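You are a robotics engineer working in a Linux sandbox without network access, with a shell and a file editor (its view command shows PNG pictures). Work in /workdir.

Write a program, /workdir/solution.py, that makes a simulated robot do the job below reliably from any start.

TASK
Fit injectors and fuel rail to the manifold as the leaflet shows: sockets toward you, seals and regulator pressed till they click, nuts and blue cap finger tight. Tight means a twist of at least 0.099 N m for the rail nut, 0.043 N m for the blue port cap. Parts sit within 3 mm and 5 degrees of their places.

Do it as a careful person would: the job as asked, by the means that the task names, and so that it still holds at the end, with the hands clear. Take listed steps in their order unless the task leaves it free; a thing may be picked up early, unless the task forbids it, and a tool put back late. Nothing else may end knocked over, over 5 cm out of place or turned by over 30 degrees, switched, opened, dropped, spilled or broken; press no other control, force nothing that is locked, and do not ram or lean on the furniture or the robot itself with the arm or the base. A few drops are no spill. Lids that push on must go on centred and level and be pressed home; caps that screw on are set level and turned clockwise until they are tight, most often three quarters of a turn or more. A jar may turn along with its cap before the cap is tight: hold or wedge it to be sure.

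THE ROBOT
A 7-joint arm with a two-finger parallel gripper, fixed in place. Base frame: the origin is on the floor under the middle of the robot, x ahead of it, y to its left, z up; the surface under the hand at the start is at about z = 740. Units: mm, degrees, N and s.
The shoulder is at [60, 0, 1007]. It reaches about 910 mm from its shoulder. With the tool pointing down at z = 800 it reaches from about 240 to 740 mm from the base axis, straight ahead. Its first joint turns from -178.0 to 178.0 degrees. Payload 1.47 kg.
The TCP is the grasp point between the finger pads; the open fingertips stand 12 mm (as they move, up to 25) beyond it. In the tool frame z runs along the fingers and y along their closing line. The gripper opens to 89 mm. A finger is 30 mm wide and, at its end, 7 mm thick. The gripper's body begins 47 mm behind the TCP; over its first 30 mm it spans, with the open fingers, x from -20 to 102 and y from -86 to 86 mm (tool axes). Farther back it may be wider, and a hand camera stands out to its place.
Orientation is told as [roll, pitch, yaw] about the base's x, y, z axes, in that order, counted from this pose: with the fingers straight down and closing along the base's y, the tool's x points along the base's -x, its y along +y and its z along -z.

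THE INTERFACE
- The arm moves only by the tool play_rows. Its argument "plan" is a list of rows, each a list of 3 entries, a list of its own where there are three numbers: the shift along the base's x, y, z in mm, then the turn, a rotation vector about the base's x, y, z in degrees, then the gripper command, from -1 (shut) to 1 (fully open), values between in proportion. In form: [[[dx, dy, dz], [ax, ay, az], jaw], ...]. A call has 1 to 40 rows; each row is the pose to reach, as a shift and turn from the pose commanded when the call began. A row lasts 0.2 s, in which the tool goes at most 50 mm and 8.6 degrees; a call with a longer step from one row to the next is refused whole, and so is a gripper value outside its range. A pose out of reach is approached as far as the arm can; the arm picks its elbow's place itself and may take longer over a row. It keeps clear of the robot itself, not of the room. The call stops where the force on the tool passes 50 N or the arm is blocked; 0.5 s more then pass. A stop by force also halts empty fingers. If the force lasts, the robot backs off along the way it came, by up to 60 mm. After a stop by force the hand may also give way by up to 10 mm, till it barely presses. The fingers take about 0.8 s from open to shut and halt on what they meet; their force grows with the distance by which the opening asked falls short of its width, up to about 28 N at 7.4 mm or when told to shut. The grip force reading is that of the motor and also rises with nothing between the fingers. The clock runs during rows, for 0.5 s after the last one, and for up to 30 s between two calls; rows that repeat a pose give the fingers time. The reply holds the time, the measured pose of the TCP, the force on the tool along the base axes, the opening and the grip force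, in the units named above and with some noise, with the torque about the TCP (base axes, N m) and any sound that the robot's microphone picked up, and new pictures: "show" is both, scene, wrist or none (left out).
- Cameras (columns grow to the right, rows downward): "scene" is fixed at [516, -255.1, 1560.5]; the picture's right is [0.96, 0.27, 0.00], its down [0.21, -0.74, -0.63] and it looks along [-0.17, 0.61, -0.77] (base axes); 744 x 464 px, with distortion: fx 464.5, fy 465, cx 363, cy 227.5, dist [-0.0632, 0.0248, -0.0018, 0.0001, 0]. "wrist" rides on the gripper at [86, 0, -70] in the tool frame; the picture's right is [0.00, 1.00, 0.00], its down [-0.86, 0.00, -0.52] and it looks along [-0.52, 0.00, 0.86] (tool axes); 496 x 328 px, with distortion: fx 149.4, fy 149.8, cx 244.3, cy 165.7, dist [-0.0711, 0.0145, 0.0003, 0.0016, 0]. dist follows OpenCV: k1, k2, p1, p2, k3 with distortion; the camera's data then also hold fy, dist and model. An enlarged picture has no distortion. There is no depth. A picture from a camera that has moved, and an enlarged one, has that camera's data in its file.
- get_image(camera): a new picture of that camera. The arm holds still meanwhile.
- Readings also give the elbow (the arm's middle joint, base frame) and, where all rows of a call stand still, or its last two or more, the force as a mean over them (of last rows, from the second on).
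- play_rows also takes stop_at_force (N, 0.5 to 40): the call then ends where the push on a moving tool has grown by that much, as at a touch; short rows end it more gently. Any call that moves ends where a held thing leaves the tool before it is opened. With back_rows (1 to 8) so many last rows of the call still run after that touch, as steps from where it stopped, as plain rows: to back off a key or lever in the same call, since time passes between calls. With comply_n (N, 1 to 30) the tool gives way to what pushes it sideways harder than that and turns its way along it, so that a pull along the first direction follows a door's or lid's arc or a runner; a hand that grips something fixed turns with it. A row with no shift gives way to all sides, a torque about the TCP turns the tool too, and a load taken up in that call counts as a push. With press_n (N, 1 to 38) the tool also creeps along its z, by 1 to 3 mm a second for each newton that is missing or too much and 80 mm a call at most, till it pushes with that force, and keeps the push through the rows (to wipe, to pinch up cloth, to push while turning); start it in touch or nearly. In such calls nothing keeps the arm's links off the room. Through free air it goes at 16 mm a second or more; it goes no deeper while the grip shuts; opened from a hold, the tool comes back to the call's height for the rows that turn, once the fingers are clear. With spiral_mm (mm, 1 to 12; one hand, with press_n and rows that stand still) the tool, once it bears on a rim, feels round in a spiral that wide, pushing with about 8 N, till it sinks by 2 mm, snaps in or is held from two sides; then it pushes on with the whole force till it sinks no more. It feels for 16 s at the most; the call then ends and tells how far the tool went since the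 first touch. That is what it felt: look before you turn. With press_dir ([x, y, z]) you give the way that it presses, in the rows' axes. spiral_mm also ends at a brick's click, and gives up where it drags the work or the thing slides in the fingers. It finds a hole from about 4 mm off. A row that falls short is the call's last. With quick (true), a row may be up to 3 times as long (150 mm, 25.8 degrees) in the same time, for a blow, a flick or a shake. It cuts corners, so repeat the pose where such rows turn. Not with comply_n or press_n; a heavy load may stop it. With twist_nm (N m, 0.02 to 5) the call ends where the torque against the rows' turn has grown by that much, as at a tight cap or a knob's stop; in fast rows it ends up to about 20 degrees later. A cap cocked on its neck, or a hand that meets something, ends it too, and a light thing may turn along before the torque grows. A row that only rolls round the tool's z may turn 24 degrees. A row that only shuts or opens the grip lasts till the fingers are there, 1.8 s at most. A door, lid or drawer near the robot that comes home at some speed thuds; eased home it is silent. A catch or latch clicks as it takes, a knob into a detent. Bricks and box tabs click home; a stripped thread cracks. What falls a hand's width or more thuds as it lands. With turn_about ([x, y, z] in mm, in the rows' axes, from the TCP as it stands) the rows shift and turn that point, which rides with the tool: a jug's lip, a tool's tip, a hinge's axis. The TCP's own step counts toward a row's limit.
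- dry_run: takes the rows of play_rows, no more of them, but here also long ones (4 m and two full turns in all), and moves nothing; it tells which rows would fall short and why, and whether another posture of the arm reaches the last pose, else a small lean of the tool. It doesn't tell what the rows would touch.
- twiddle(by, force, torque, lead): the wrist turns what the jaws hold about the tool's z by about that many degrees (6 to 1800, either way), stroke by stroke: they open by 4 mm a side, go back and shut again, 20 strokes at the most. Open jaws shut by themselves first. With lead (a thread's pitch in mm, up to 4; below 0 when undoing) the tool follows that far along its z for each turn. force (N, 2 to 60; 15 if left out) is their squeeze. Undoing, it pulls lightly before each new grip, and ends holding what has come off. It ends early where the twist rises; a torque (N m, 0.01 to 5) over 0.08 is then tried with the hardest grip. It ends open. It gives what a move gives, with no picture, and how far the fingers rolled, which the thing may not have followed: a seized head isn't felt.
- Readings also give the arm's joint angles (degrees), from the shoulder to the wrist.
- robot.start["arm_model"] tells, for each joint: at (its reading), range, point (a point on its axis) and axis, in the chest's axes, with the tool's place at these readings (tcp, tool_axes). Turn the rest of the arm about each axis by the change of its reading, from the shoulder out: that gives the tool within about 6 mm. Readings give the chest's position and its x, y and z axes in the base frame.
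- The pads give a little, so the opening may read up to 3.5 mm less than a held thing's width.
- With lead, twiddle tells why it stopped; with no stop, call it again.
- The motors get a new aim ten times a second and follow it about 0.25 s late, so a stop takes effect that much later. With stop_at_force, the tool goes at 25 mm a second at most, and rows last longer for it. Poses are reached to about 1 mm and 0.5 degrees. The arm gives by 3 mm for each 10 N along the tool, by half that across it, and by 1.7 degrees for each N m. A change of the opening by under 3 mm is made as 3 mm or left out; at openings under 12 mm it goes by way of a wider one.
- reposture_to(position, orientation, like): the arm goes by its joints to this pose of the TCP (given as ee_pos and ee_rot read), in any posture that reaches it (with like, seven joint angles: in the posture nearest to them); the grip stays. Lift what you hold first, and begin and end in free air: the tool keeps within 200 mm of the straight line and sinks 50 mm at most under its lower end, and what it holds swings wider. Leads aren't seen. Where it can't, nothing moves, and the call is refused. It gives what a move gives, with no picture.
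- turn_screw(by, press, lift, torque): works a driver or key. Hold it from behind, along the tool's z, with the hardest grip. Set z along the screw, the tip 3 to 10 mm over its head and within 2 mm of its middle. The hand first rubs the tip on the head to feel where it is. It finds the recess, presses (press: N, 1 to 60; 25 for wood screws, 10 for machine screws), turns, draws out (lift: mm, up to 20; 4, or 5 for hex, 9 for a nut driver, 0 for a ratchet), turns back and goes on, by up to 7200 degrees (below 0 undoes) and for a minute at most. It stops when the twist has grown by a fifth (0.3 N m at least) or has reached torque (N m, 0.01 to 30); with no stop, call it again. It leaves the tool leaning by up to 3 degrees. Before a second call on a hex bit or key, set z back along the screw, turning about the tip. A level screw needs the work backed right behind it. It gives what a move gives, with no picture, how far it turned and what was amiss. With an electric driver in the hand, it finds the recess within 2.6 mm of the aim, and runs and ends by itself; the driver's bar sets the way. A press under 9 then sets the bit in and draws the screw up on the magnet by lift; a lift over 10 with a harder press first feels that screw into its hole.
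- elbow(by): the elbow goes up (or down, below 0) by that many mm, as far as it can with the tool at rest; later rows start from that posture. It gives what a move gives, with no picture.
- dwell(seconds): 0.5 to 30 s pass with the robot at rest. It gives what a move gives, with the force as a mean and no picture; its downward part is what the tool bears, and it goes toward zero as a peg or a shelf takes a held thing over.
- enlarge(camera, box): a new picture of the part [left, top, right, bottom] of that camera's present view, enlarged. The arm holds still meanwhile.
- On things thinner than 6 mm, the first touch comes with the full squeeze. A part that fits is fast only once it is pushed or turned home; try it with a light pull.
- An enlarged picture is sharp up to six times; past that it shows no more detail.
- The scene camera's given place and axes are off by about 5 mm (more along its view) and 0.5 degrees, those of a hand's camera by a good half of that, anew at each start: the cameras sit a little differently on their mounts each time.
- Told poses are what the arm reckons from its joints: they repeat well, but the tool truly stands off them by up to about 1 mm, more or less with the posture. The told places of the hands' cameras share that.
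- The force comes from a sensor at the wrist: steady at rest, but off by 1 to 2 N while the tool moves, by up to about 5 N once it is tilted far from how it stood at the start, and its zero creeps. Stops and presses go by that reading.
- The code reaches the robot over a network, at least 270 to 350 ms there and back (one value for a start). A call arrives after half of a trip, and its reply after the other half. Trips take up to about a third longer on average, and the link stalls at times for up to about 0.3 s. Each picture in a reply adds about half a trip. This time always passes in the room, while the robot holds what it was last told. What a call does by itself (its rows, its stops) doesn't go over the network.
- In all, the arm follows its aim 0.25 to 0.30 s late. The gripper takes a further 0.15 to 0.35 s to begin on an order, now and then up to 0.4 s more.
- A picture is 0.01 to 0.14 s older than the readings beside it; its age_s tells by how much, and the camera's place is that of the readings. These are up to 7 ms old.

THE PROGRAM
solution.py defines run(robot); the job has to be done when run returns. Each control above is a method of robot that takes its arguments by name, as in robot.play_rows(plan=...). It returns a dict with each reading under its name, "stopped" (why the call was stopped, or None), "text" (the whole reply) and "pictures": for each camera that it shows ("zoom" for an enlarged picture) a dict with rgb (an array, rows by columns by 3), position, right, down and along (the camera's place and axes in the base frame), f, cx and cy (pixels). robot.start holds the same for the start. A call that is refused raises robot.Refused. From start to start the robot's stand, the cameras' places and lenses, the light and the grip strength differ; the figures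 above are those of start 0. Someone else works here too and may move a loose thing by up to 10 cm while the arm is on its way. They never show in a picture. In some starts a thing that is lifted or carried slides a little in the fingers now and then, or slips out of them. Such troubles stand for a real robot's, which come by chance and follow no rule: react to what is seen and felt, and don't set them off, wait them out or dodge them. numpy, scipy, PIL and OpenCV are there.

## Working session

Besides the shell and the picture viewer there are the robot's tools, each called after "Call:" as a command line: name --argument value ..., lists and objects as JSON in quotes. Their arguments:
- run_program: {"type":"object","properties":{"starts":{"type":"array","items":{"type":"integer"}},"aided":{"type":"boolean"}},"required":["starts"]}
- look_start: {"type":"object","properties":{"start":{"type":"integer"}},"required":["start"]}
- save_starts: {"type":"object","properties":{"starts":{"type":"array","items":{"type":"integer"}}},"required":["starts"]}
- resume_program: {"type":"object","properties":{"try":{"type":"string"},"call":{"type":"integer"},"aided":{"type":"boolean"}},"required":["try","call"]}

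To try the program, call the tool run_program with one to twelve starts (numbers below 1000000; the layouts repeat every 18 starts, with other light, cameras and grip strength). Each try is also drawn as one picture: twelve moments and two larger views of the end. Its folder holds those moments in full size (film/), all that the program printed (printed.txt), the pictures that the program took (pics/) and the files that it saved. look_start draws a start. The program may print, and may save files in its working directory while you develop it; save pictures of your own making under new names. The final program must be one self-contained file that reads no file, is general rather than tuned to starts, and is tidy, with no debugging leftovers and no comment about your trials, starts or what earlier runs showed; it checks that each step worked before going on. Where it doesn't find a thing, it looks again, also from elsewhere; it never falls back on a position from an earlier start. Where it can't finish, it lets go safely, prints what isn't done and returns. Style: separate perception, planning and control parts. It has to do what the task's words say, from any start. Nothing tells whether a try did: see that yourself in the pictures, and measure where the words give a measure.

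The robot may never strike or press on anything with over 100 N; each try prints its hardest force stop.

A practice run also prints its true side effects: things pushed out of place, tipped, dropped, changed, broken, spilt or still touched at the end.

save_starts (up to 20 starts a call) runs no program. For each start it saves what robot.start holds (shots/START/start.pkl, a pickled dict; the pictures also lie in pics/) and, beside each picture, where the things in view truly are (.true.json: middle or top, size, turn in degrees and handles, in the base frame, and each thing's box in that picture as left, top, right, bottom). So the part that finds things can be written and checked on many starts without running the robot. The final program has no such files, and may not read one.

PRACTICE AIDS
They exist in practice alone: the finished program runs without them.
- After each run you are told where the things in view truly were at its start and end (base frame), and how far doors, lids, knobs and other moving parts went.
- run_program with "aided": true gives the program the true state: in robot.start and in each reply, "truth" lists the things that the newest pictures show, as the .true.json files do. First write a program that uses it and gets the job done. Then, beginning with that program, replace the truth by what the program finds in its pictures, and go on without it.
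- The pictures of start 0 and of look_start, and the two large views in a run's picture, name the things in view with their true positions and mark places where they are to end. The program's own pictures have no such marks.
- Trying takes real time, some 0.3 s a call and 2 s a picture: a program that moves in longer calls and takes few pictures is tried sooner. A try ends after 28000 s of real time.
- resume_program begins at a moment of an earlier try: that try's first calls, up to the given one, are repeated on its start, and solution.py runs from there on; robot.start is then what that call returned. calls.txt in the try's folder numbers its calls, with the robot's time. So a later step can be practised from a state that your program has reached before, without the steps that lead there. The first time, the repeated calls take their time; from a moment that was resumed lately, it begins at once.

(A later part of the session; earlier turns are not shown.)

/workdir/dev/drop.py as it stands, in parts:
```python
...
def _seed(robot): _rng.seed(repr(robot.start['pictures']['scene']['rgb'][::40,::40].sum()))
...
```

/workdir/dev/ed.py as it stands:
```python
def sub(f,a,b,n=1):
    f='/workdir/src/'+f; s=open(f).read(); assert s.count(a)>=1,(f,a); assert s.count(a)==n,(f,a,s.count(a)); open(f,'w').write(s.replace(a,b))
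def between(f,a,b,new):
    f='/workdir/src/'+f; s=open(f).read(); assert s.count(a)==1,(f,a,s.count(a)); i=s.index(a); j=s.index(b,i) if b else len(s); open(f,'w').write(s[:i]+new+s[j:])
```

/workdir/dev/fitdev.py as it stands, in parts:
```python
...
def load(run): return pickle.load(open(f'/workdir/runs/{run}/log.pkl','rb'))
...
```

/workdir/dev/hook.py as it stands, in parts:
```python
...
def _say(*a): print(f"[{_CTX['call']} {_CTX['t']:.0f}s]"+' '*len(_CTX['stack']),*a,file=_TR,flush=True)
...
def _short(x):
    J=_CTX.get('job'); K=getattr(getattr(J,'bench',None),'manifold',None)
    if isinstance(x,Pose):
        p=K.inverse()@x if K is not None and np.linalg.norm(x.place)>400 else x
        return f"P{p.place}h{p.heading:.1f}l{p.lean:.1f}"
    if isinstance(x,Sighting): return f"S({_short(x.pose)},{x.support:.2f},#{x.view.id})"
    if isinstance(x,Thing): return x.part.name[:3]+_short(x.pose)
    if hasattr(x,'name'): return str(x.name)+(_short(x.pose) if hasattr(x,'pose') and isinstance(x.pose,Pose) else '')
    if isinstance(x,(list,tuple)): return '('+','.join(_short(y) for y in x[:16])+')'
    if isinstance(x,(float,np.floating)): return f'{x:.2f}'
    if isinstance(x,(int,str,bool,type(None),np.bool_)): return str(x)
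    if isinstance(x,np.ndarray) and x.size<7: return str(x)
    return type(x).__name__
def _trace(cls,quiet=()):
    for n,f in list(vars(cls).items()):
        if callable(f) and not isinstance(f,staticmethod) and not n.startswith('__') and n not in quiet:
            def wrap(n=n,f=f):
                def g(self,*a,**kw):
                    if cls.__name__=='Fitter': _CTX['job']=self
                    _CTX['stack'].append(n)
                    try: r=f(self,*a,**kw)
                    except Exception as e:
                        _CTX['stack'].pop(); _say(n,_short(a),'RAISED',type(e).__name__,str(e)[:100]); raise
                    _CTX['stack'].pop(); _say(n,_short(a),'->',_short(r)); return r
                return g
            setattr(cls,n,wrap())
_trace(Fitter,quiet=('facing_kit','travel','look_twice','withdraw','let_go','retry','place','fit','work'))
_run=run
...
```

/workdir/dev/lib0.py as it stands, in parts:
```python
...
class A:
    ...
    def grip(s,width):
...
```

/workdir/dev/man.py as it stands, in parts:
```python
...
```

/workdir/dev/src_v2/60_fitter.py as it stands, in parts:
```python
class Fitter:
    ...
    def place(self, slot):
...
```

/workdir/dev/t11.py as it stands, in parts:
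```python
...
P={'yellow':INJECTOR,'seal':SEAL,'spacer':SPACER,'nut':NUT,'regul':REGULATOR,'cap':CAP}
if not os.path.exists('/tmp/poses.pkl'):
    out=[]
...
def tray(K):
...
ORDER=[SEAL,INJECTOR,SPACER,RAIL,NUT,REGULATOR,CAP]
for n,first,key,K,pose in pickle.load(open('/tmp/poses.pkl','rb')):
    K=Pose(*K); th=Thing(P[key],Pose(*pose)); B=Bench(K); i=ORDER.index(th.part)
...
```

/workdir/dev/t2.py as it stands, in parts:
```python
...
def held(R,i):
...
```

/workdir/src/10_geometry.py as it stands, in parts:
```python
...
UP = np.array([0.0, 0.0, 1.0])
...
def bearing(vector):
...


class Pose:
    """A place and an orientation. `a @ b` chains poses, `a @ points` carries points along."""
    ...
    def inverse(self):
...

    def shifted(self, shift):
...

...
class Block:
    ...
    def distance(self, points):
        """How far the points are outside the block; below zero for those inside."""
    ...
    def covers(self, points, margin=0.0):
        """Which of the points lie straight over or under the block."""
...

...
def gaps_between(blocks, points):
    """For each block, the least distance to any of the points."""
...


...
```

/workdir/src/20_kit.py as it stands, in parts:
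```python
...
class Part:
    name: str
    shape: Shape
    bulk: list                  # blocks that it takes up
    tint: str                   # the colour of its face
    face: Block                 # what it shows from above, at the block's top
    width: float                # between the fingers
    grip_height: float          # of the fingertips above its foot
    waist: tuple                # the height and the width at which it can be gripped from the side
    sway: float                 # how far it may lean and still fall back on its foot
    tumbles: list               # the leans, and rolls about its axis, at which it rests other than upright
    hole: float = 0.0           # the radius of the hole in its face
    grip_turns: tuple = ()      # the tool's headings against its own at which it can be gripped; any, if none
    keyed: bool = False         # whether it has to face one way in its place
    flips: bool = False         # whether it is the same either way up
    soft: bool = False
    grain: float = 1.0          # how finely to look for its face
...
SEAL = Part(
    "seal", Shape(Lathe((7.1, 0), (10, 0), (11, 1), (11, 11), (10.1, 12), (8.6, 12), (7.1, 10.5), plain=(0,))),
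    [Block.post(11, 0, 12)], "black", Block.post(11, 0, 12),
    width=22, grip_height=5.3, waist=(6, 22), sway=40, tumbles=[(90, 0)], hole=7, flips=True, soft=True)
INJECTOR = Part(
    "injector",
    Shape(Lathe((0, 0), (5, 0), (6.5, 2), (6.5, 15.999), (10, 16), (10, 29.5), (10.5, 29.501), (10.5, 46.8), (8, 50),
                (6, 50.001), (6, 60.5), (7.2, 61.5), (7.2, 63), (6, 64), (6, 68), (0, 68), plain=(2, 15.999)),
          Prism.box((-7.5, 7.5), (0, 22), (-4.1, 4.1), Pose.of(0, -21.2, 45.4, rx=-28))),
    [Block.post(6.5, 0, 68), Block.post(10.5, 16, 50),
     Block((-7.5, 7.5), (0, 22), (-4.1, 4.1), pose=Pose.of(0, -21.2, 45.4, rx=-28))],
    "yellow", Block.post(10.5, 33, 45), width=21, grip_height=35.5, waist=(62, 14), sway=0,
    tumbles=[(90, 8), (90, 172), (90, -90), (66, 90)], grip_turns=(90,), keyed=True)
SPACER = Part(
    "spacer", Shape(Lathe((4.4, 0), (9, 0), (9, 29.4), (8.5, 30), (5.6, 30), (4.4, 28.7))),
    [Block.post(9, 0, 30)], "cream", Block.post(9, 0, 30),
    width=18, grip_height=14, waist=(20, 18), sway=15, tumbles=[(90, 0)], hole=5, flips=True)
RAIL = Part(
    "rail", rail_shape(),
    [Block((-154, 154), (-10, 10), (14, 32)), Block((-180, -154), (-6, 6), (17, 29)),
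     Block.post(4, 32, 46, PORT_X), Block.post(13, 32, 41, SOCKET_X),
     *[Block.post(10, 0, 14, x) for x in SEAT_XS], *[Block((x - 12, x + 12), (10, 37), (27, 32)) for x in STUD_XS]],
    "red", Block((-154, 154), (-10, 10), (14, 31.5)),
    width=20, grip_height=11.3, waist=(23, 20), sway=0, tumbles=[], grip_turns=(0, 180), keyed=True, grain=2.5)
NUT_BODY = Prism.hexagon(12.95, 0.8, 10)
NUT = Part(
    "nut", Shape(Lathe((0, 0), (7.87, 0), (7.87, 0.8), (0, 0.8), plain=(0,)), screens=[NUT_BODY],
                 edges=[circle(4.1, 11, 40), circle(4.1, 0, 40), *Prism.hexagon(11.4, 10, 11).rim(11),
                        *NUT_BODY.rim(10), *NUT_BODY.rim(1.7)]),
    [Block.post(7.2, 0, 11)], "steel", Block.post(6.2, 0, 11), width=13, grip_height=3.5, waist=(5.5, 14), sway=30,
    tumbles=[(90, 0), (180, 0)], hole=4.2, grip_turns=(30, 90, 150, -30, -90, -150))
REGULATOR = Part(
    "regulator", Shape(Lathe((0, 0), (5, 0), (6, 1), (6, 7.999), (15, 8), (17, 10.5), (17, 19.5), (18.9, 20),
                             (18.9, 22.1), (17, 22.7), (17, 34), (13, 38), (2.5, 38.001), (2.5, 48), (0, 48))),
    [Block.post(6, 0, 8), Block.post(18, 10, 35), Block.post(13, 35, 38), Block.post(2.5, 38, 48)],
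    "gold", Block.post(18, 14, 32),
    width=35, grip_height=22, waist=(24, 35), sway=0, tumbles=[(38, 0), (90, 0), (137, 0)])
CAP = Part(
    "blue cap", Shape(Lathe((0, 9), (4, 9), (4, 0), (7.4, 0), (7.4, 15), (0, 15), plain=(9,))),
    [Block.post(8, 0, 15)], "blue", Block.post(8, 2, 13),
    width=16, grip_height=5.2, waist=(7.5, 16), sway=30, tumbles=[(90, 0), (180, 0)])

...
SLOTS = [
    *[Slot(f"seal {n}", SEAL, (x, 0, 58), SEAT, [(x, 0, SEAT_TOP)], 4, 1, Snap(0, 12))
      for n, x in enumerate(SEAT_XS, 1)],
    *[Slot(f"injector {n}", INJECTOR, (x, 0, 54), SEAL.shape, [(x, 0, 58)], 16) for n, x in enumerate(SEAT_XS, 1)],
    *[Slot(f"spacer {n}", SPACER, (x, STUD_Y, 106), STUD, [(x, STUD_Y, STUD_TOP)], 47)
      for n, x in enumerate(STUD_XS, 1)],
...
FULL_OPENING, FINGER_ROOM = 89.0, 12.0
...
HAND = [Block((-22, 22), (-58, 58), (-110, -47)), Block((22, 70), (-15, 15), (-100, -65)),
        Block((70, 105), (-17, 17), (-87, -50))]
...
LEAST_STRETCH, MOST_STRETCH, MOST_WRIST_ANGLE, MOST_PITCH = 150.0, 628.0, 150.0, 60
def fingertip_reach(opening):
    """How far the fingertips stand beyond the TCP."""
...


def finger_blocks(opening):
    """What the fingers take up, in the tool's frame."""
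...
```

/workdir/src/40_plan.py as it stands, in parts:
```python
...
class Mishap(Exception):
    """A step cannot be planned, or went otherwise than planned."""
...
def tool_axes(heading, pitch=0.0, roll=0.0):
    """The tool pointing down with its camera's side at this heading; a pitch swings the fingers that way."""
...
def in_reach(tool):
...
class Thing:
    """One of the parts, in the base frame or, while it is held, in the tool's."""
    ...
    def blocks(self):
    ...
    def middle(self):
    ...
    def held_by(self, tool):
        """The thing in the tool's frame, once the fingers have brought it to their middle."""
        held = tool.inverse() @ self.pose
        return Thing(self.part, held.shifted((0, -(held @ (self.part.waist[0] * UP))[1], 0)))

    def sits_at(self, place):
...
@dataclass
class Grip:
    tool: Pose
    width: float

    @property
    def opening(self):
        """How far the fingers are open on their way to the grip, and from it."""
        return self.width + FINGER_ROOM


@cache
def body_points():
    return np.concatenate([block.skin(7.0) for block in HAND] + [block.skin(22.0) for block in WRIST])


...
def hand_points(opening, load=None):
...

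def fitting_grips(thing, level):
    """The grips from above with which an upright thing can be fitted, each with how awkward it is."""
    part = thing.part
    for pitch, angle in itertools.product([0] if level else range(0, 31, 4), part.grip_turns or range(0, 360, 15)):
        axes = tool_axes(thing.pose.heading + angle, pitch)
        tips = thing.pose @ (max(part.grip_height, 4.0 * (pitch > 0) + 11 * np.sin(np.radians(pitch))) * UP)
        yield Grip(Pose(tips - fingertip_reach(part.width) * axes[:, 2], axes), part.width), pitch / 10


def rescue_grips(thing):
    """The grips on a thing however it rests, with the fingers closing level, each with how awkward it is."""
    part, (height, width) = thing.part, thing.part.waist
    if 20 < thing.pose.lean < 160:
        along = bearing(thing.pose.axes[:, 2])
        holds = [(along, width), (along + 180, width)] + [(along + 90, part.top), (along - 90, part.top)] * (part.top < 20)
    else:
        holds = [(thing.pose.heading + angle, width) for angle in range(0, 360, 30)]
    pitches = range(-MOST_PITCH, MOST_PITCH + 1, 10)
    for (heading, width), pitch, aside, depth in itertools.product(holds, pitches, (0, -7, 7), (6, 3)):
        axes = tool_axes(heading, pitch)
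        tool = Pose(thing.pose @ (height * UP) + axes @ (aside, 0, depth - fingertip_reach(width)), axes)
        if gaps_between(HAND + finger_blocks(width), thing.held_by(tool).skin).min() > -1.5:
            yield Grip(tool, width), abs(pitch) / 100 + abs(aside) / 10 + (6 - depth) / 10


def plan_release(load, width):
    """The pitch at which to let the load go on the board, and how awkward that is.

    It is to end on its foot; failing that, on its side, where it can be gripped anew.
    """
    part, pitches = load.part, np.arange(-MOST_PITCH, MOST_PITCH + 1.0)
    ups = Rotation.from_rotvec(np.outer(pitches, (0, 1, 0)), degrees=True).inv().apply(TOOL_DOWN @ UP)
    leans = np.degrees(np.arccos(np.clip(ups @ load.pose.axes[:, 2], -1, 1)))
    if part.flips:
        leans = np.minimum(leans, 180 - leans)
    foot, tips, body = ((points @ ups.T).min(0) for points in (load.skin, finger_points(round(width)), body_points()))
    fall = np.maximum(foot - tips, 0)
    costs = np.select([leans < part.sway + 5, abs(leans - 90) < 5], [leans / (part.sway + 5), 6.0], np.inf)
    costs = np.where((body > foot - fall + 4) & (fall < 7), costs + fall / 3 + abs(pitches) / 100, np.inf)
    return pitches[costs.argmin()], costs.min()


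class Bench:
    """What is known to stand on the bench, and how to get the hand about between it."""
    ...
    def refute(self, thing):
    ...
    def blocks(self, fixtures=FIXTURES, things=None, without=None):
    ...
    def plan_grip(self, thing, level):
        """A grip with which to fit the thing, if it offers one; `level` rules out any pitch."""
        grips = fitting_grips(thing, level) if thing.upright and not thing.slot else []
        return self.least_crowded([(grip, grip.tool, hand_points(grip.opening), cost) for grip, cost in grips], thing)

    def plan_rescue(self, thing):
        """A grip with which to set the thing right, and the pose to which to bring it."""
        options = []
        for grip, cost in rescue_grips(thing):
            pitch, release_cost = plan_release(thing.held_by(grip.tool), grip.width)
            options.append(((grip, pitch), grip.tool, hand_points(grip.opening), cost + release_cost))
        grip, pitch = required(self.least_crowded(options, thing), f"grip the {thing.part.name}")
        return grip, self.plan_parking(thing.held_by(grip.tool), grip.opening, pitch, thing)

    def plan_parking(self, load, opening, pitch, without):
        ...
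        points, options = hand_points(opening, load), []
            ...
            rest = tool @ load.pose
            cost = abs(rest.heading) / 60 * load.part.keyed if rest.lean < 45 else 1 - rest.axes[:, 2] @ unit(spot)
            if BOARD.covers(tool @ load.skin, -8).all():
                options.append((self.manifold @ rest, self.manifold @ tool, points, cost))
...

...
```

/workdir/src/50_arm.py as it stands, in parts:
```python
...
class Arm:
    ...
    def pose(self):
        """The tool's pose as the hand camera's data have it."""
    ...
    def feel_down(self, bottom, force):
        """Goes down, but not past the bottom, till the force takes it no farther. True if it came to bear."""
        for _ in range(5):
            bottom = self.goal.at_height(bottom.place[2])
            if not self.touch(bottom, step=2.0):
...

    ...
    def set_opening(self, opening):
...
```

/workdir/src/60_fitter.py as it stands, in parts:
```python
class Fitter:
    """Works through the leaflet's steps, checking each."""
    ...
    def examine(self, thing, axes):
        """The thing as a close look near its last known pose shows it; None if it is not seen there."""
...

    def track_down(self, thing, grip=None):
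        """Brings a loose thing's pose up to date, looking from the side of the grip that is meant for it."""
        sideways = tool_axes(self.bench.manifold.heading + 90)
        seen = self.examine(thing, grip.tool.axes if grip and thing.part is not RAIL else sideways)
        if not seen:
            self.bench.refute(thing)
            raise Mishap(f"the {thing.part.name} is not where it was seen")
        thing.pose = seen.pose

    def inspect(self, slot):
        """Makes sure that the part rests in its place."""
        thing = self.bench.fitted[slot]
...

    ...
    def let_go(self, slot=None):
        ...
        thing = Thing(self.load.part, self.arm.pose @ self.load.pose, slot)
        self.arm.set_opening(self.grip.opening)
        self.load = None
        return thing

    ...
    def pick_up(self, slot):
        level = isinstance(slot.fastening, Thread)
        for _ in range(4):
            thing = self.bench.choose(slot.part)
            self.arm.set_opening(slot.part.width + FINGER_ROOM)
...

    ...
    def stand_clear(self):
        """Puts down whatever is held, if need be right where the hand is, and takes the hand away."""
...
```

```bash
cd /workdir && cat > /tmp/e.py <<'E'
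exec(open('/workdir/dev/ed.py').read())
sub('40_plan.py','BOARD.covers(tool @ load.skin, -8)','BOARD.covers(tool @ load.skin, -5)')
sub('20_kit.py','    waist: tuple                # the height and the width at which it can be gripped from the side','    waists: list                # the heights, and its widths there, at which it can be gripped from the side')
sub('20_kit.py','waist=(6, 22)','waists=[(6, 22)]')
sub('20_kit.py','waist=(62, 14)','waists=[(62, 14), (24, 20), (7, 13)]')
sub('20_kit.py','waist=(20, 18)','waists=[(22, 18), (8, 18)]')
sub('20_kit.py','waist=(23, 20)','waists=[(23, 20)]')
sub('20_kit.py','waist=(5.5, 14)','waists=[(5.5, 14)]')
sub('20_kit.py','waist=(24, 35)','waists=[(24, 35)]')
sub('20_kit.py','waist=(7.5, 16)','waists=[(7.5, 16)]')
sub('40_plan.py','''        held = tool.inverse() @ self.pose
        return Thing(self.part, held.shifted((0, -(held @ (self.part.waist[0] * UP))[1], 0)))
''','''        held = Thing(self.part, tool.inverse() @ self.pose)
        return Thing(self.part, held.pose.shifted((0, -held.middle[1], 0)))
''')
between('40_plan.py','class Grip:','@cache\ndef body_points','''class Grip:
    tool: Pose
    width: float                # of the thing between the fingers
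    opening: float              # of the fingers on their way to it, and from it
    cost: float                 # how awkward it is


''')
between('40_plan.py','def fitting_grips','def plan_release','''def fitting_grips(thing, level):
    """The grips from above with which an upright thing can be fitted."""
    part = thing.part
    for pitch, angle in itertools.product([0] if level else range(0, 31, 4), part.grip_turns or range(0, 360, 15)):
        axes = tool_axes(thing.pose.heading + angle, pitch)
        tips = thing.pose @ (max(part.grip_height, 4.0 * (pitch > 0) + 11 * np.sin(np.radians(pitch))) * UP)
        tool = Pose(tips - fingertip_reach(part.width) * axes[:, 2], axes)
        yield Grip(tool, part.width, part.width + FINGER_ROOM, pitch / 10)


def rescue_grips(thing):
    """The grips on a thing however it rests, with the fingers closing level."""
    part = thing.part
    if 20 < thing.pose.lean < 160:
        along = bearing(thing.pose.axes[:, 2])
        holds = [(along + angle, *waist) for angle in (0, 180) for waist in part.waists]
        holds += [(along + angle, part.top / 2, part.top) for angle in (90, -90) if part.top <= 30]
    else:
        holds = [(thing.pose.heading + angle, *part.waists[0]) for angle in range(0, 360, 30)]
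    pitches = range(-MOST_PITCH, MOST_PITCH + 1, 10)
    for (heading, height, width), pitch, aside, depth in itertools.product(holds, pitches, (0, -7, 7), (6, 3)):
        axes = tool_axes(heading, pitch)
        tool = Pose(thing.pose @ (height * UP) + axes @ (aside, 0, depth - fingertip_reach(width)), axes)
        if gaps_between(HAND + finger_blocks(width), thing.held_by(tool).skin).min() > -1.5:
            cost = abs(pitch) / 100 + abs(aside) / 10 + (6 - depth) / 10
            yield from [Grip(tool, width, width + FINGER_ROOM, cost), Grip(tool, width, width + 5, cost + 1.5)]


''')
sub('40_plan.py','[(grip, grip.tool, hand_points(grip.opening), cost) for grip, cost in grips], thing)','[(grip, grip.tool, hand_points(grip.opening), grip.cost) for grip in grips], thing)')
sub('40_plan.py','for grip, cost in rescue_grips(thing):','for grip in rescue_grips(thing):')
sub('40_plan.py','cost + release_cost','grip.cost + release_cost')
sub('40_plan.py','thing.held_by(grip.tool), grip.opening, pitch, thing)','thing.held_by(grip.tool), grip.width + FINGER_ROOM, pitch, thing)')
sub('60_fitter.py','''        self.arm.set_opening(self.grip.opening)
        self.load = None''','''        self.arm.set_opening(self.grip.width + FINGER_ROOM)
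        self.load = None''')
sub('40_plan.py','# of the fingers on their way to it, and from it','# of the fingers on their way to it')
between('60_fitter.py','    def track_down','    def inspect','''    def track_down(self, thing, grip=None):
        """Brings a loose thing's pose up to date, looking first from the side of the grip that is meant for it."""
        sides = [tool_axes(self.bench.manifold.heading + heading) for heading in self.LOOKING_HEADINGS]
        for axes in ([grip.tool.axes] * bool(grip and thing.part is not RAIL) + sides)[:2]:
            if seen := self.examine(thing, axes):
                thing.pose = seen.pose
                return
        self.bench.refute(thing)
        raise Mishap(f"the {thing.part.name} is not where it was seen")

''')
E
python /tmp/e.py; sed -i 's/\[grip.tool.axes\] \* bool(grip and thing.part is not RAIL) + sides)\[:2\]/[grip.tool.axes, sides[1]] if grip and thing.part is not RAIL else sides)/' src/60_fitter.py; python dev/t11.py
```

```text
5:60 yell [-180.    4.   10.] l91 | p0 w20>p0 l91 at[210. -88.  14.] | p-40 w14>p51 l0 at[255. -88.  35.] => GRIP 4s
5:62 spac [186.  12.   9.] l90 | p60 w30>p-0 l90 at[255. -88.  10.] | p-30 w18>p60 l0 at[255. -88.  16.] => GRIP 13s
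5:64 spac [174.  43.   9.] l91 | p-20 w18>p60 l171 at[255. -88.  17.] => GRIP 5s
5:66 seal [-236.   43.   11.] l89 FAIL the hand has no room to grip the seal 2s
5:68 seal [-180.   27.    6.] l0 => GRIP 1s
5:70 nut [216.   3.   6.] l0 => GRIP 0s
5:72 regu [267.   5.  19.] l137 | p-30 w35>p12 l95 at[-210.  100.   20.] | p0 w35>p0 l95 at[-210.  -88.   20.] | p-40 w35>p55 l0 at[210. -88.  25.] => GRIP 5s
8:52 spac [185. -55.   8.] l90 | p40 w18>p-30 l160 at[255. -88.  19.] => GRIP 6s
8:54 spac [142. 213.  -5.] l90 | p30 w18>p-43 l163 at[255. -88.  18.] => GRIP 3s
8:58 seal [-194.  -40.    6.] l0 => GRIP 0s
8:60 nut [139. -34.  58.] l0 | p40 w14>p24 l16 at[255. -88.   8.] => GRIP 9s
8:62 cap [242.   2.   7.] l180 | p60 w16>p-26 l94 at[255. -88.  11.] | p60 w16>p-20 l14 at[255. -55.  10.] => GRIP 11s
9:57 yell [-178.  -54.   11.] l92 | p0 w13>p0 l92 at[210. -88.  14.] | p-40 w14>p52 l0 at[255. -88.  35.] => GRIP 5s
9:59 yell [-220.   -3.   22.] l85 | p30 w14>p-55 l0 at[210. -88.  35.] => GRIP 2s
9:61 seal [-139.  -30.   58.] l0 => GRIP 0s
10:56 yell [-192.   -4.   34.] l0 => GRIP 0s
10:58 spac [165.  76.  22.] l0 | p-10 w18>p-10 l0 at[255. -88.  16.] => GRIP 12s
10:62 seal [-237.   41.   10.] l90 FAIL the hand has no room to grip the seal 4s
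10:64 regu [177.  18.  17.] l90 FAIL the hand has no room to grip the regulator 1s
13:55 spac [186.  27.   9.] l92 | p-20 w18>p60 l12 at[255. -88.  17.] => GRIP 5s
13:57 spac [176.  70.   9.] l90 | p10 w30>p-0 l90 at[255. -88.  10.] | p-30 w18>p60 l0 at[255. -88.  16.] => GRIP 10s
13:59 seal [-238.  -47.   11.] l90 | p10 w12>p-0 l90 at[255. -88.  12.] | p0 w22>p57 l147 at[255. -88.  12.] => GRIP 7s
13:61 regu [205.  82.  18.] l90 | p0 w35>p0 l90 at[-210.  -88.   19.] | p-30 w35>p60 l0 at[210. -88.  25.] => GRIP 4s
13:63 cap [209. -47.   8.] l180 | p60 w16>p-26 l94 at[255. -88.  11.] | p60 w16>p-20 l14 at[255. -88.  10.] => GRIP 8s
15:55 yell [-176.  -37.   19.] l67 | p20 w14>p-47 l0 at[255. -88.  35.] => GRIP 2s
15:59 seal [-199.  -10.   11.] l91 | p0 w22>p58 l33 at[255. -88.  12.] => GRIP 3s
15:61 regu [169.  14.  18.] l89 FAIL the hand has no room to grip the regulator 1s
15:63 cap [262. -14.   8.] l0 => GRIP 0s
```

```bash
cd /workdir
sed -n '/def track_down/,/def inspect/p' src/60_fitter.py; cat > /tmp/d.py <<'E'
s=open('/workdir/dev/t11.py').read(); exec(s[:s.index('for n,first,key,K,pose in')])
for n,first,key,K,pose in pickle.load(open('/tmp/poses.pkl','rb')):
    if (n,first) not in((5,66),(10,62),(10,64),(15,61)): continue
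    K=Pose(*K); th=Thing(P[key],Pose(*pose)); B=Bench(K); i=ORDER.index(th.part)
    rest=[t for t in tray(K) if ORDER.index(t.part)>=i]; rest.remove(min((t for t in rest if t.part is th.part),key=lambda t:np.linalg.norm(t.pose.place[:2])))
    B.loose=rest+[th]; B.fitted={s:Thing(s.part,K@Pose(s.home),s) for s in SLOTS if ORDER.index(s.part)<i}
    bl=B.blocks(without=th); out=[]
    for g in rescue_grips(th):
        gaps=gaps_between(bl,g.tool@hand_points(g.opening)); j=gaps.argmin(); b=bl[j]
        pts=hand_points(g.opening); k=b.distance(g.tool@pts).argmin()
        out.append((round(gaps.min(),1),round(np.degrees(np.arcsin(g.tool.axes[2,0]))),g.width,g.opening,in_reach(g.tool),round(plan_release(th.held_by(g.tool),g.width)[1],1),b.x,b.z,b.radius,pts[k].round()))
    print(n,first,key,(K.inverse()@th.pose).axes[:,2].round(2))
    for o in sorted(out,key=lambda o:-o[0])[:3]: print('  ',*o)
E
python /tmp/d.py
```

```text
    def track_down(self, thing, grip=None):
        """Brings a loose thing's pose up to date, looking first from the side of the grip that is meant for it."""
        sides = [tool_axes(self.bench.manifold.heading + heading) for heading in self.LOOKING_HEADINGS]
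        for axes in ([grip.tool.axes, sides[1]] if grip and thing.part is not RAIL else sides):
            if seen := self.examine(thing, axes):
                thing.pose = seen.pose
                return
        self.bench.refute(thing)
        raise Mishap(f"the {thing.part.name} is not where it was seen")

    def inspect(self, slot):
5 66 seal [0.55 0.83 0.02]
   -1.5 40 12 17 True 6.0 (-278, -250) (0, 18) 0.0 [  0. -16.  25.]
   -3.5 40 12 17 True 6.0 (-278, -250) (0, 18) 0.0 [  6. -16.  25.]
   -3.5 40 12 24.0 True 6.0 (-278, -250) (0, 18) 0.0 [  0. -20.  25.]
10 62 seal [ 0.43  0.9  -0.  ]
   -2.0 40 12 17 True 6.0 (-278, -250) (0, 18) 0.0 [  6. -16.  25.]
   -2.4 40 12 24.0 True 6.0 (-278, -250) (0, 18) 0.0 [  0. -20.  25.]
   -3.3 20 12 17 True 6.0 (0.0, 0.0) (0, 12) 11 [-11.  16.  18.]
10 64 regul [ 0.05 -1.    0.01]
   -2.8 20 35 40 False 6.2 (0.0, 0.0) (0, np.float64(72.0)) 19 [-13.  34.  10.]
   -2.8 -20 35 40 True 6.2 (0.0, 0.0) (0, np.float64(72.0)) 19 [ 13. -34.  10.]
   -4.5 20 35 40 False 6.2 (126, 126) (30, 61.6) 14.7 [ 14.  47. -16.]
15 61 regul [-0.13 -0.99  0.02]
   -9.2 20 35 40 False 6.2 (0.0, 0.0) (0, np.float64(72.0)) 19 [ 0. 34. 10.]
   -9.2 -20 35 40 True 6.2 (0.0, 0.0) (0, np.float64(72.0)) 19 [  0. -34.  10.]
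   -9.9 -10 35 40 False 6.1 (0.0, 0.0) (0, np.float64(72.0)) 19 [13. 34. 10.]
```

```bash
cd /workdir && cat > /tmp/e.py <<'E'
exec(open('/workdir/dev/ed.py').read())
sub('40_plan.py','for angle in (90, -90) if part.top <= 30]','for angle in (90, -90)]')
sub('40_plan.py','''    """The grips on a thing however it rests, with the fingers closing level."""
    part = thing.part
    if 20 < thing.pose.lean < 160:''','''    """The grips on a thing however it rests, with the fingers closing level: across it, or end to end if it lies."""
    part = thing.part
    if 20 < thing.pose.lean < 160:''')
sub('40_plan.py','''for angle in (90, -90)]
    else:''','''for angle in (90, -90) if abs(thing.pose.lean - 90) < 10]
    else:''')
sub('40_plan.py','(along + angle, part.top / 2, part.top) for angle in (90, -90) if abs(thing.pose.lean - 90) < 10]','(along + angle, part.top / 2, part.top) for angle in (90, -90) if 80 < lean < 100]')
sub('40_plan.py','''    part = thing.part
    if 20 < thing.pose.lean < 160:''','''    part, lean = thing.part, thing.pose.lean
    if 20 < lean < 160:''')
E
python /tmp/e.py; sed -i 's/^    B.loose=rest+\[th\]/    rest=[t for t in rest if t.part is not th.part]\n    if len(sys.argv)>1 and f"{n}:{first}" not in sys.argv: continue\n    B.loose=rest+[th]/' dev/t11.py; python dev/t11.py 5:66 10:62 10:64 15:61 5:60 9:57 5:72
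```

```text
5:60 yell [-180.    4.   10.] l91 | p0 w20>p0 l91 at[210. -88.  14.] | p-40 w14>p51 l0 at[255. -88.  35.] => GRIP 4s
5:66 seal [-236.   43.   11.] l89 FAIL the hand has no room to grip the seal 3s
5:72 regu [267.   5.  19.] l137 | p-30 w35>p12 l95 at[-210.  100.   20.] | p0 w35>p0 l95 at[-210.  -88.   20.] | p-40 w35>p55 l0 at[210. -88.  25.] => GRIP 5s
9:57 yell [-178.  -54.   11.] l92 | p0 w13>p0 l92 at[210. -88.  14.] | p-40 w14>p52 l0 at[255. -88.  35.] => GRIP 5s
10:62 seal [-237.   41.   10.] l90 | p20 w12>p0 l90 at[255. -88.  12.] | p0 w22>p57 l147 at[255. -88.  12.] => GRIP 6s
10:64 regu [177.  18.  17.] l90 | p-20 w48>p0 l90 at[255. -88.  19.] | p-30 w35>p60 l0 at[255. -88.  25.] => GRIP 5s
15:61 regu [169.  14.  18.] l89 | p-20 w48>p0 l89 at[255. -88.  19.] | p50 w35>p-39 l0 at[255. -88.  25.] => GRIP 7s
```

```bash
cd /workdir && sed -i 's/for _ in range(4):\n            thing = self.bench.choose/X/' src/60_fitter.py && python - <<'E'
exec(open('/workdir/dev/ed.py').read())
sub('60_fitter.py','''        for _ in range(4):
            thing = self.bench.choose''','''        for _ in range(5):
            thing = self.bench.choose''')
s=open('/workdir/dev/hook.py').read()
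s=s.replace("_CTX['stack'].pop(); _say(n,_short(a),'->',_short(r)); return r","_CTX['stack'].pop(); _say(n,_short(a),'->',_short(r),_more(self,n)); return r")
s=s.replace("def _trace(cls","""def _more(J,n):
    if n=='survey': return ' '.join(t.part.name[:3]+str((J.bench.manifold.inverse()@t.middle).round().astype(int)).replace('  ',' ')+(f'l{t.pose.lean:.0f}' if t.pose.lean>1 else '') for t in J.bench.loose)
    if n in('still_holds','grasp') and J.load: return f"{_short(J.load)} w{J.arm.opening} f{J.arm.reading['grip_force']} J{np.round(J.arm.reading['joint angles']).astype(int)}"
    if n in('measure_slot',): return ''
    return ''
def _trace(cls""")
s=s.replace("    if isinstance(x,Thing):","    if isinstance(x,Grip): return f'G(p{np.degrees(np.arcsin(x.tool.axes[2,0])):.0f},w{x.width:.0f}/{x.opening:.0f})'\n    if isinstance(x,Thing):")
s=s.replace("quiet=('facing_kit',","quiet=('overviews','lift','facing_kit',")
open('/workdir/dev/hook.py','w').write(s)
E
cat > dev/x7.py <<'E'

# DEV: full job with deliberate drops
_DROPS=Counter()
def _chance(self):
    if 'set_in' not in _CTX['stack']: return 0
    slot=self.undone[0]
    if _DROPS[slot]: return 0
    _DROPS[slot]+=1
    return {SEAL:.3,INJECTOR:.3,SPACER:.5,RAIL:0,NUT:.5,REGULATOR:.7,CAP:.7}[slot.part]
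Fitter.drop_chance=_chance
_run7=run
def run(robot):
    _seed(robot); _run7(robot)
E
dev/build.sh dev/drop.py dev/x7.py && echo ok && rm -rf dev/src_v3 && cp -r src dev/src_v3
```

```text
ok
```

Call:
run_program --starts '[0,1,2,3,6,7,8,9]' --aided true

```text
start 0: the program ran to its end; ended at 4079 s after 636 calls; force stops 0; side effects: none; picture: runs/023_start0/film.png
truly, at the start (base frame, mm): yellow injector middle [233.0, 475.0, 790.0], turned -61.0 degrees; yellow injector middle [277.0, 499.0, 790.0], turned -61.0 degrees; yellow injector middle [321.0, 524.0, 790.0], turned -61.0 degrees; yellow injector middle [365.0, 548.0, 790.0], turned -61.0 degrees; rail spacer middle [553.0, 116.0, 769.0], turned -61.0 degrees; rail spacer middle [597.0, 140.0, 769.0], turned -61.0 degrees; red fuel rail middle [342.0, 233.0, 777.0], turned -61.0 degrees; black injector seal middle [267.0, 429.0, 760.0], turned -61.0 degrees; black injector seal middle [311.0, 453.0, 760.0], turned -61.0 degrees; black injector seal middle [354.0, 477.0, 760.0], turned -61.0 degrees; black injector seal middle [398.0, 501.0, 760.0], turned -61.0 degrees; rail nut middle [467.0, 66.0, 759.0], turned -61.0 degrees; rail nut middle [511.0, 90.0, 759.0], turned -61.0 degrees; pressure regulator middle [603.0, 78.0, 780.0], turned -61.0 degrees; blue port cap middle [522.0, 38.0, 761.0], turned -61.0 degrees
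truly, at the end (base frame, mm): yellow injector middle [425.0, 231.0, 842.0], turned -61.0 degrees; yellow injector middle [344.0, 379.0, 842.0], turned -62.0 degrees; yellow injector middle [385.0, 305.0, 842.0], turned -61.0 degrees; yellow injector middle [469.0, 477.0, 754.0], turned 66.0 degrees; rail spacer middle [554.0, 116.0, 769.0], turned -61.0 degrees; rail spacer middle [597.0, 140.0, 769.0], turned -61.0 degrees; red fuel rail middle [342.0, 233.0, 777.0], turned -61.0 degrees; black injector seal middle [350.0, 382.0, 818.0], turned -166.0 degrees; black injector seal middle [391.0, 308.0, 818.0], turned -150.0 degrees; black injector seal middle [431.0, 235.0, 818.0], turned -166.0 degrees; black injector seal middle [472.0, 161.0, 818.0], turned -136.0 degrees; rail nut middle [464.0, 72.0, 759.0], turned -42.0 degrees; rail nut middle [511.0, 90.0, 759.0], turned -61.0 degrees; pressure regulator middle [603.0, 78.0, 780.0], turned -61.0 degrees; blue port cap middle [522.0, 38.0, 761.0], turned -61.0 degrees; inlet manifold middle [437.0, 286.0, 830.0], turned -61.0 degrees
Stopped, because the hand has no room to grip the injector.
Not done: injector 4, spacer 1, spacer 2, rail, nut 1, nut 2, regulator, blue cap

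start 1: the program ran to its end; ended at 1836 s after 505 calls; force stops 0; side effects: none; picture: runs/023_start1/film.png
truly, at the start (base frame, mm): yellow injector middle [466.0, 136.0, 790.0], turned -106.0 degrees; yellow injector middle [514.0, 122.0, 790.0], turned -106.0 degrees; yellow injector middle [562.0, 108.0, 790.0], turned -106.0 degrees; yellow injector middle [610.0, 94.0, 790.0], turned -106.0 degrees; rail spacer middle [438.0, -344.0, 769.0], turned -106.0 degrees; rail spacer middle [486.0, -358.0, 769.0], turned -106.0 degrees; red fuel rail middle [371.0, -112.0, 777.0], turned -106.0 degrees; black injector seal middle [456.0, 79.0, 760.0], turned -106.0 degrees; black injector seal middle [504.0, 65.0, 760.0], turned -106.0 degrees; black injector seal middle [552.0, 51.0, 760.0], turned -106.0 degrees; black injector seal middle [601.0, 38.0, 760.0], turned -106.0 degrees; rail nut middle [342.0, -319.0, 759.0], turned -106.0 degrees; rail nut middle [390.0, -332.0, 759.0], turned -106.0 degrees; pressure regulator middle [447.0, -406.0, 780.0], turned -106.0 degrees; blue port cap middle [361.0, -377.0, 761.0], turned -106.0 degrees; inlet manifold middle [476.0, -142.0, 830.0], turned -106.0 degrees
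truly, at the end (base frame, mm): yellow injector middle [476.0, -11.0, 842.0], turned -106.0 degrees; yellow injector middle [453.0, -91.0, 842.0], turned -106.0 degrees; yellow injector middle [430.0, -172.0, 842.0], turned -105.0 degrees; yellow injector middle [406.0, -253.0, 842.0], turned -106.0 degrees; rail spacer middle [496.0, -60.0, 875.0], turned 14.0 degrees; rail spacer middle [450.0, -221.0, 875.0], turned -46.0 degrees; red fuel rail middle [371.0, -112.0, 777.0], turned -106.0 degrees; black injector seal middle [482.0, -13.0, 818.0], turned 112.0 degrees; black injector seal middle [459.0, -93.0, 818.0], turned 179.0 degrees; black injector seal middle [436.0, -174.0, 818.0], turned 145.0 degrees; black injector seal middle [413.0, -255.0, 818.0], turned 179.0 degrees; rail nut middle [342.0, -319.0, 759.0], turned -106.0 degrees; rail nut middle [390.0, -333.0, 759.0], turned -106.0 degrees; pressure regulator middle [447.0, -406.0, 780.0], turned -106.0 degrees; blue port cap middle [361.0, -377.0, 761.0], turned -106.0 degrees; inlet manifold middle [476.0, -142.0, 830.0], turned -106.0 degrees
Stopped, because the hand has no room to set the rail aside.
Not done: rail, nut 1, nut 2, regulator, blue cap

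start 2: the program ran to its end; ended at 1904 s after 421 calls; force stops 0; side effects: none; picture: runs/023_start2/film.png
truly, at the start (base frame, mm): yellow injector middle [333.0, 475.0, 790.0], turned -61.0 degrees; yellow injector middle [377.0, 499.0, 790.0], turned -61.0 degrees; yellow injector middle [421.0, 524.0, 790.0], turned -61.0 degrees; yellow injector middle [465.0, 548.0, 790.0], turned -61.0 degrees; rail spacer middle [653.0, 116.0, 769.0], turned -61.0 degrees; rail spacer middle [697.0, 140.0, 769.0], turned -61.0 degrees; red fuel rail middle [442.0, 233.0, 777.0], turned -61.0 degrees; black injector seal middle [367.0, 429.0, 760.0], turned -61.0 degrees; black injector seal middle [411.0, 453.0, 760.0], turned -61.0 degrees; black injector seal middle [454.0, 477.0, 760.0], turned -61.0 degrees; black injector seal middle [498.0, 501.0, 760.0], turned -61.0 degrees; rail nut middle [567.0, 66.0, 759.0], turned -61.0 degrees; rail nut middle [611.0, 90.0, 759.0], turned -61.0 degrees; pressure regulator middle [703.0, 78.0, 780.0], turned -61.0 degrees; blue port cap middle [622.0, 38.0, 761.0], turned -61.0 degrees; inlet manifold middle [537.0, 286.0, 830.0], turned -61.0 degrees
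truly, at the end (base frame, mm): yellow injector middle [334.0, 475.0, 790.0], turned -61.0 degrees; yellow injector middle [377.0, 499.0, 790.0], turned -61.0 degrees; yellow injector middle [421.0, 524.0, 790.0], turned -61.0 degrees; yellow injector middle [465.0, 548.0, 790.0], turned -61.0 degrees; rail spacer middle [654.0, 116.0, 769.0], turned -61.0 degrees; rail spacer middle [697.0, 140.0, 769.0], turned -61.0 degrees; red fuel rail middle [442.0, 233.0, 777.0], turned -61.0 degrees; black injector seal middle [450.0, 382.0, 818.0], turned -151.0 degrees; black injector seal middle [491.0, 308.0, 818.0], turned -136.0 degrees; black injector seal middle [531.0, 235.0, 818.0], turned -166.0 degrees; black injector seal middle [572.0, 161.0, 818.0], turned 14.0 degrees; rail nut middle [567.0, 66.0, 759.0], turned -61.0 degrees; rail nut middle [611.0, 90.0, 759.0], turned -61.0 degrees; pressure regulator middle [703.0, 78.0, 780.0], turned -61.0 degrees; blue port cap middle [622.0, 38.0, 761.0], turned -61.0 degrees; inlet manifold middle [538.0, 286.0, 830.0], turned -61.0 degrees
Stopped, because the seal is not where it was seen.
Not done: seal 4, injector 1, injector 2, injector 3, injector 4, spacer 1, spacer 2, rail, nut 1, nut 2, regulator, blue cap

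start 3: the program ran to its end; ended at 1107 s after 406 calls; force stops 0; side effects: none; picture: runs/023_start3/film.png
truly, at the start (base frame, mm): yellow injector middle [333.0, 525.0, 790.0], turned -61.0 degrees; yellow injector middle [377.0, 549.0, 790.0], turned -61.0 degrees; yellow injector middle [421.0, 574.0, 790.0], turned -61.0 degrees; yellow injector middle [465.0, 598.0, 790.0], turned -61.0 degrees; rail spacer middle [653.0, 166.0, 769.0], turned -61.0 degrees; rail spacer middle [697.0, 190.0, 769.0], turned -61.0 degrees; red fuel rail middle [441.0, 283.0, 777.0], turned -61.0 degrees; black injector seal middle [367.0, 479.0, 760.0], turned -61.0 degrees; black injector seal middle [411.0, 503.0, 760.0], turned -61.0 degrees; black injector seal middle [454.0, 527.0, 760.0], turned -61.0 degrees; black injector seal middle [498.0, 551.0, 760.0], turned -61.0 degrees; rail nut middle [567.0, 116.0, 759.0], turned -61.0 degrees; rail nut middle [611.0, 140.0, 759.0], turned -61.0 degrees; pressure regulator middle [703.0, 128.0, 780.0], turned -61.0 degrees; blue port cap middle [622.0, 88.0, 761.0], turned -61.0 degrees; inlet manifold middle [537.0, 336.0, 830.0], turned -61.0 degrees
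truly, at the end (base frame, mm): yellow injector middle [444.0, 429.0, 842.0], turned -62.0 degrees; yellow injector middle [362.0, 484.0, 764.0], turned -91.0 degrees; yellow injector middle [485.0, 355.0, 842.0], turned -62.0 degrees; yellow injector middle [525.0, 282.0, 842.0], turned -61.0 degrees; rail spacer middle [654.0, 166.0, 769.0], turned -61.0 degrees; rail spacer middle [697.0, 191.0, 769.0], turned -61.0 degrees; red fuel rail middle [442.0, 283.0, 777.0], turned -61.0 degrees; black injector seal middle [450.0, 432.0, 818.0], turned -166.0 degrees; black injector seal middle [491.0, 359.0, 818.0], turned -145.0 degrees; black injector seal middle [531.0, 285.0, 818.0], turned -166.0 degrees; black injector seal middle [572.0, 211.0, 818.0], turned -122.0 degrees; rail nut middle [567.0, 116.0, 759.0], turned -61.0 degrees; rail nut middle [611.0, 140.0, 759.0], turned -61.0 degrees; pressure regulator middle [703.0, 129.0, 780.0], turned -61.0 degrees; blue port cap middle [622.0, 89.0, 761.0], turned -61.0 degrees; inlet manifold middle [537.0, 336.0, 830.0], turned -61.0 degrees
Stopped, because the injector finds nothing to rest on.
Not done: injector 4, spacer 1, spacer 2, rail, nut 1, nut 2, regulator, blue cap

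start 6: the program ran to its end; ended at 2725 s after 699 calls; force stops 0; side effects: none; picture: runs/023_start6/film.png
truly, at the start (base frame, mm): yellow injector middle [334.0, 575.0, 790.0], turned -61.0 degrees; yellow injector middle [377.0, 599.0, 790.0], turned -61.0 degrees; yellow injector middle [421.0, 624.0, 790.0], turned -61.0 degrees; yellow injector middle [465.0, 648.0, 790.0], turned -61.0 degrees; rail spacer middle [654.0, 216.0, 769.0], turned -61.0 degrees; rail spacer middle [697.0, 240.0, 769.0], turned -61.0 degrees; red fuel rail middle [442.0, 333.0, 777.0], turned -61.0 degrees; black injector seal middle [367.0, 529.0, 760.0], turned -61.0 degrees; black injector seal middle [411.0, 553.0, 760.0], turned -61.0 degrees; black injector seal middle [454.0, 577.0, 760.0], turned -61.0 degrees; black injector seal middle [498.0, 601.0, 760.0], turned -61.0 degrees; rail nut middle [567.0, 166.0, 759.0], turned -61.0 degrees; rail nut middle [611.0, 190.0, 759.0], turned -61.0 degrees; pressure regulator middle [703.0, 178.0, 780.0], turned -61.0 degrees; blue port cap middle [622.0, 138.0, 761.0], turned -61.0 degrees
truly, at the end (base frame, mm): yellow injector middle [445.0, 479.0, 842.0], turned -61.0 degrees; yellow injector middle [566.0, 258.0, 842.0], turned -62.0 degrees; yellow injector middle [485.0, 405.0, 842.0], turned -61.0 degrees; yellow injector middle [525.0, 332.0, 842.0], turned -61.0 degrees; rail spacer middle [575.0, 310.0, 875.0], turned -54.0 degrees; rail spacer middle [493.0, 458.0, 875.0], turned 44.0 degrees; red fuel rail middle [442.0, 333.0, 777.0], turned -61.0 degrees; black injector seal middle [450.0, 482.0, 818.0], turned -166.0 degrees; black injector seal middle [491.0, 408.0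, 818.0], turned -136.0 degrees; black injector seal middle [531.0, 335.0, 818.0], turned -142.0 degrees; black injector seal middle [572.0, 261.0, 818.0], turned -106.0 degrees; rail nut middle [567.0, 166.0, 759.0], turned -61.0 degrees; rail nut middle [608.0, 189.0, 759.0], turned -61.0 degrees; pressure regulator middle [703.0, 178.0, 780.0], turned -61.0 degrees; blue port cap middle [622.0, 138.0, 761.0], turned -61.0 degrees; inlet manifold middle [537.0, 386.0, 830.0], turned -61.0 degrees
Stopped, because the hand has no room to set the rail aside.
Not done: rail, nut 1, nut 2, regulator, blue cap

start 7: the program ran to its end; ended at 1326 s after 234 calls; force stops 0; side effects: none; picture: runs/023_start7/film.png
truly, at the start (base frame, mm): yellow injector middle [233.0, 475.0, 790.0], turned -61.0 degrees; yellow injector middle [277.0, 499.0, 790.0], turned -61.0 degrees; yellow injector middle [321.0, 524.0, 790.0], turned -61.0 degrees; yellow injector middle [365.0, 548.0, 790.0], turned -61.0 degrees; rail spacer middle [553.0, 116.0, 769.0], turned -61.0 degrees; rail spacer middle [597.0, 140.0, 769.0], turned -61.0 degrees; red fuel rail middle [342.0, 233.0, 777.0], turned -61.0 degrees; black injector seal middle [267.0, 429.0, 760.0], turned -61.0 degrees; black injector seal middle [311.0, 453.0, 760.0], turned -61.0 degrees; black injector seal middle [354.0, 477.0, 760.0], turned -61.0 degrees; black injector seal middle [398.0, 501.0, 760.0], turned -61.0 degrees; rail nut middle [467.0, 66.0, 759.0], turned -61.0 degrees; rail nut middle [511.0, 90.0, 759.0], turned -61.0 degrees; pressure regulator middle [603.0, 78.0, 780.0], turned -61.0 degrees; blue port cap middle [522.0, 38.0, 761.0], turned -61.0 degrees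; inlet manifold middle [437.0, 286.0, 830.0], turned -61.0 degrees
truly, at the end (base frame, mm): yellow injector middle [234.0, 475.0, 790.0], turned -61.0 degrees; yellow injector middle [277.0, 499.0, 790.0], turned -61.0 degrees; yellow injector middle [321.0, 524.0, 790.0], turned -61.0 degrees; yellow injector middle [365.0, 548.0, 790.0], turned -61.0 degrees; rail spacer middle [553.0, 116.0, 769.0], turned -61.0 degrees; rail spacer middle [597.0, 140.0, 769.0], turned -61.0 degrees; red fuel rail middle [342.0, 233.0, 777.0], turned -61.0 degrees; black injector seal middle [350.0, 382.0, 818.0], turned -166.0 degrees; black injector seal middle [308.0, 485.0, 760.0], turned 79.0 degrees; black injector seal middle [354.0, 477.0, 760.0], turned -61.0 degrees; black injector seal middle [398.0, 501.0, 760.0], turned -61.0 degrees; rail nut middle [467.0, 66.0, 759.0], turned -61.0 degrees; rail nut middle [511.0, 90.0, 759.0], turned -61.0 degrees; pressure regulator middle [603.0, 78.0, 780.0], turned -61.0 degrees; blue port cap middle [522.0, 38.0, 761.0], turned -61.0 degrees; inlet manifold middle [437.0, 286.0, 830.0], turned -61.0 degrees
Stopped, because the fingers met something over the seal.
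Not done: seal 2, seal 3, seal 4, injector 1, injector 2, injector 3, injector 4, spacer 1, spacer 2, rail, nut 1, nut 2, regulator, blue cap

start 8: the program ran to its end; ended at 1958 s after 548 calls; force stops 0; side effects: none; picture: runs/023_start8/film.png
truly, at the start (base frame, mm): yellow injector middle [466.0, 136.0, 790.0], turned -106.0 degrees; yellow injector middle [514.0, 122.0, 790.0], turned -106.0 degrees; yellow injector middle [562.0, 108.0, 790.0], turned -106.0 degrees; yellow injector middle [610.0, 94.0, 790.0], turned -106.0 degrees; rail spacer middle [438.0, -344.0, 769.0], turned -106.0 degrees; rail spacer middle [486.0, -358.0, 769.0], turned -106.0 degrees; red fuel rail middle [371.0, -112.0, 777.0], turned -106.0 degrees; black injector seal middle [456.0, 79.0, 760.0], turned -106.0 degrees; black injector seal middle [504.0, 65.0, 760.0], turned -106.0 degrees; black injector seal middle [552.0, 51.0, 760.0], turned -106.0 degrees; black injector seal middle [601.0, 37.0, 760.0], turned -106.0 degrees; rail nut middle [342.0, -319.0, 759.0], turned -106.0 degrees; rail nut middle [390.0, -333.0, 759.0], turned -106.0 degrees; pressure regulator middle [446.0, -406.0, 780.0], turned -106.0 degrees; blue port cap middle [361.0, -377.0, 761.0], turned -106.0 degrees
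truly, at the end (base frame, mm): yellow injector middle [476.0, -11.0, 842.0], turned -107.0 degrees; yellow injector middle [453.0, -92.0, 842.0], turned -106.0 degrees; yellow injector middle [429.0, -172.0, 842.0], turned -107.0 degrees; yellow injector middle [406.0, -253.0, 842.0], turned -106.0 degrees; rail spacer middle [496.0, -60.0, 875.0], turned 14.0 degrees; rail spacer middle [450.0, -222.0, 875.0], turned 152.0 degrees; red fuel rail middle [371.0, -112.0, 777.0], turned -106.0 degrees; black injector seal middle [482.0, -13.0, 818.0], turned 164.0 degrees; black injector seal middle [459.0, -93.0, 818.0], turned 179.0 degrees; black injector seal middle [436.0, -174.0, 818.0], turned 153.0 degrees; black injector seal middle [413.0, -255.0, 818.0], turned 179.0 degrees; rail nut middle [342.0, -319.0, 759.0], turned -106.0 degrees; rail nut middle [390.0, -333.0, 759.0], turned -106.0 degrees; pressure regulator middle [447.0, -406.0, 780.0], turned -106.0 degrees; blue port cap middle [361.0, -377.0, 761.0], turned -106.0 degrees; inlet manifold middle [476.0, -142.0, 830.0], turned -106.0 degrees
Stopped, because the hand has no room to set the rail aside.
Not done: rail, nut 1, nut 2, regulator, blue cap

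start 9: the program ran to its end; ended at 1260 s after 254 calls; force stops 0; side effects: none; picture: runs/023_start9/film.png
truly, at the start (base frame, mm): yellow injector middle [333.0, 475.0, 790.0], turned -61.0 degrees; yellow injector middle [377.0, 499.0, 790.0], turned -61.0 degrees; yellow injector middle [421.0, 524.0, 790.0], turned -61.0 degrees; yellow injector middle [465.0, 548.0, 790.0], turned -61.0 degrees; rail spacer middle [653.0, 116.0, 769.0], turned -61.0 degrees; rail spacer middle [697.0, 140.0, 769.0], turned -61.0 degrees; red fuel rail middle [441.0, 233.0, 777.0], turned -61.0 degrees; black injector seal middle [367.0, 429.0, 760.0], turned -61.0 degrees; black injector seal middle [411.0, 453.0, 760.0], turned -61.0 degrees; black injector seal middle [454.0, 477.0, 760.0], turned -61.0 degrees; black injector seal middle [498.0, 501.0, 760.0], turned -61.0 degrees; rail nut middle [567.0, 66.0, 759.0], turned -61.0 degrees; rail nut middle [611.0, 90.0, 759.0], turned -61.0 degrees; pressure regulator middle [703.0, 78.0, 780.0], turned -61.0 degrees; blue port cap middle [622.0, 38.0, 761.0], turned -61.0 degrees; inlet manifold middle [537.0, 286.0, 830.0], turned -61.0 degrees
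truly, at the end (base frame, mm): yellow injector middle [333.0, 475.0, 790.0], turned -61.0 degrees; yellow injector middle [377.0, 499.0, 790.0], turned -61.0 degrees; yellow injector middle [421.0, 524.0, 790.0], turned -61.0 degrees; yellow injector middle [465.0, 548.0, 790.0], turned -61.0 degrees; rail spacer middle [654.0, 116.0, 769.0], turned -61.0 degrees; rail spacer middle [697.0, 140.0, 769.0], turned -61.0 degrees; red fuel rail middle [442.0, 233.0, 777.0], turned -61.0 degrees; black injector seal middle [450.0, 382.0, 818.0], turned -150.0 degrees; black injector seal middle [490.0, 308.0, 818.0], turned -138.0 degrees; black injector seal middle [422.0, 493.0, 760.0], turned -147.0 degrees; black injector seal middle [498.0, 501.0, 760.0], turned -61.0 degrees; rail nut middle [567.0, 66.0, 759.0], turned -61.0 degrees; rail nut middle [611.0, 90.0, 759.0], turned -61.0 degrees; pressure regulator middle [703.0, 78.0, 780.0], turned -61.0 degrees; blue port cap middle [622.0, 38.0, 761.0], turned -61.0 degrees; inlet manifold middle [537.0, 286.0, 830.0], turned -61.0 degrees
Stopped, because the fingers met something over the seal.
Not done: seal 3, seal 4, injector 1, injector 2, injector 3, injector 4, spacer 1, spacer 2, rail, nut 1, nut 2, regulator, blue cap
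```

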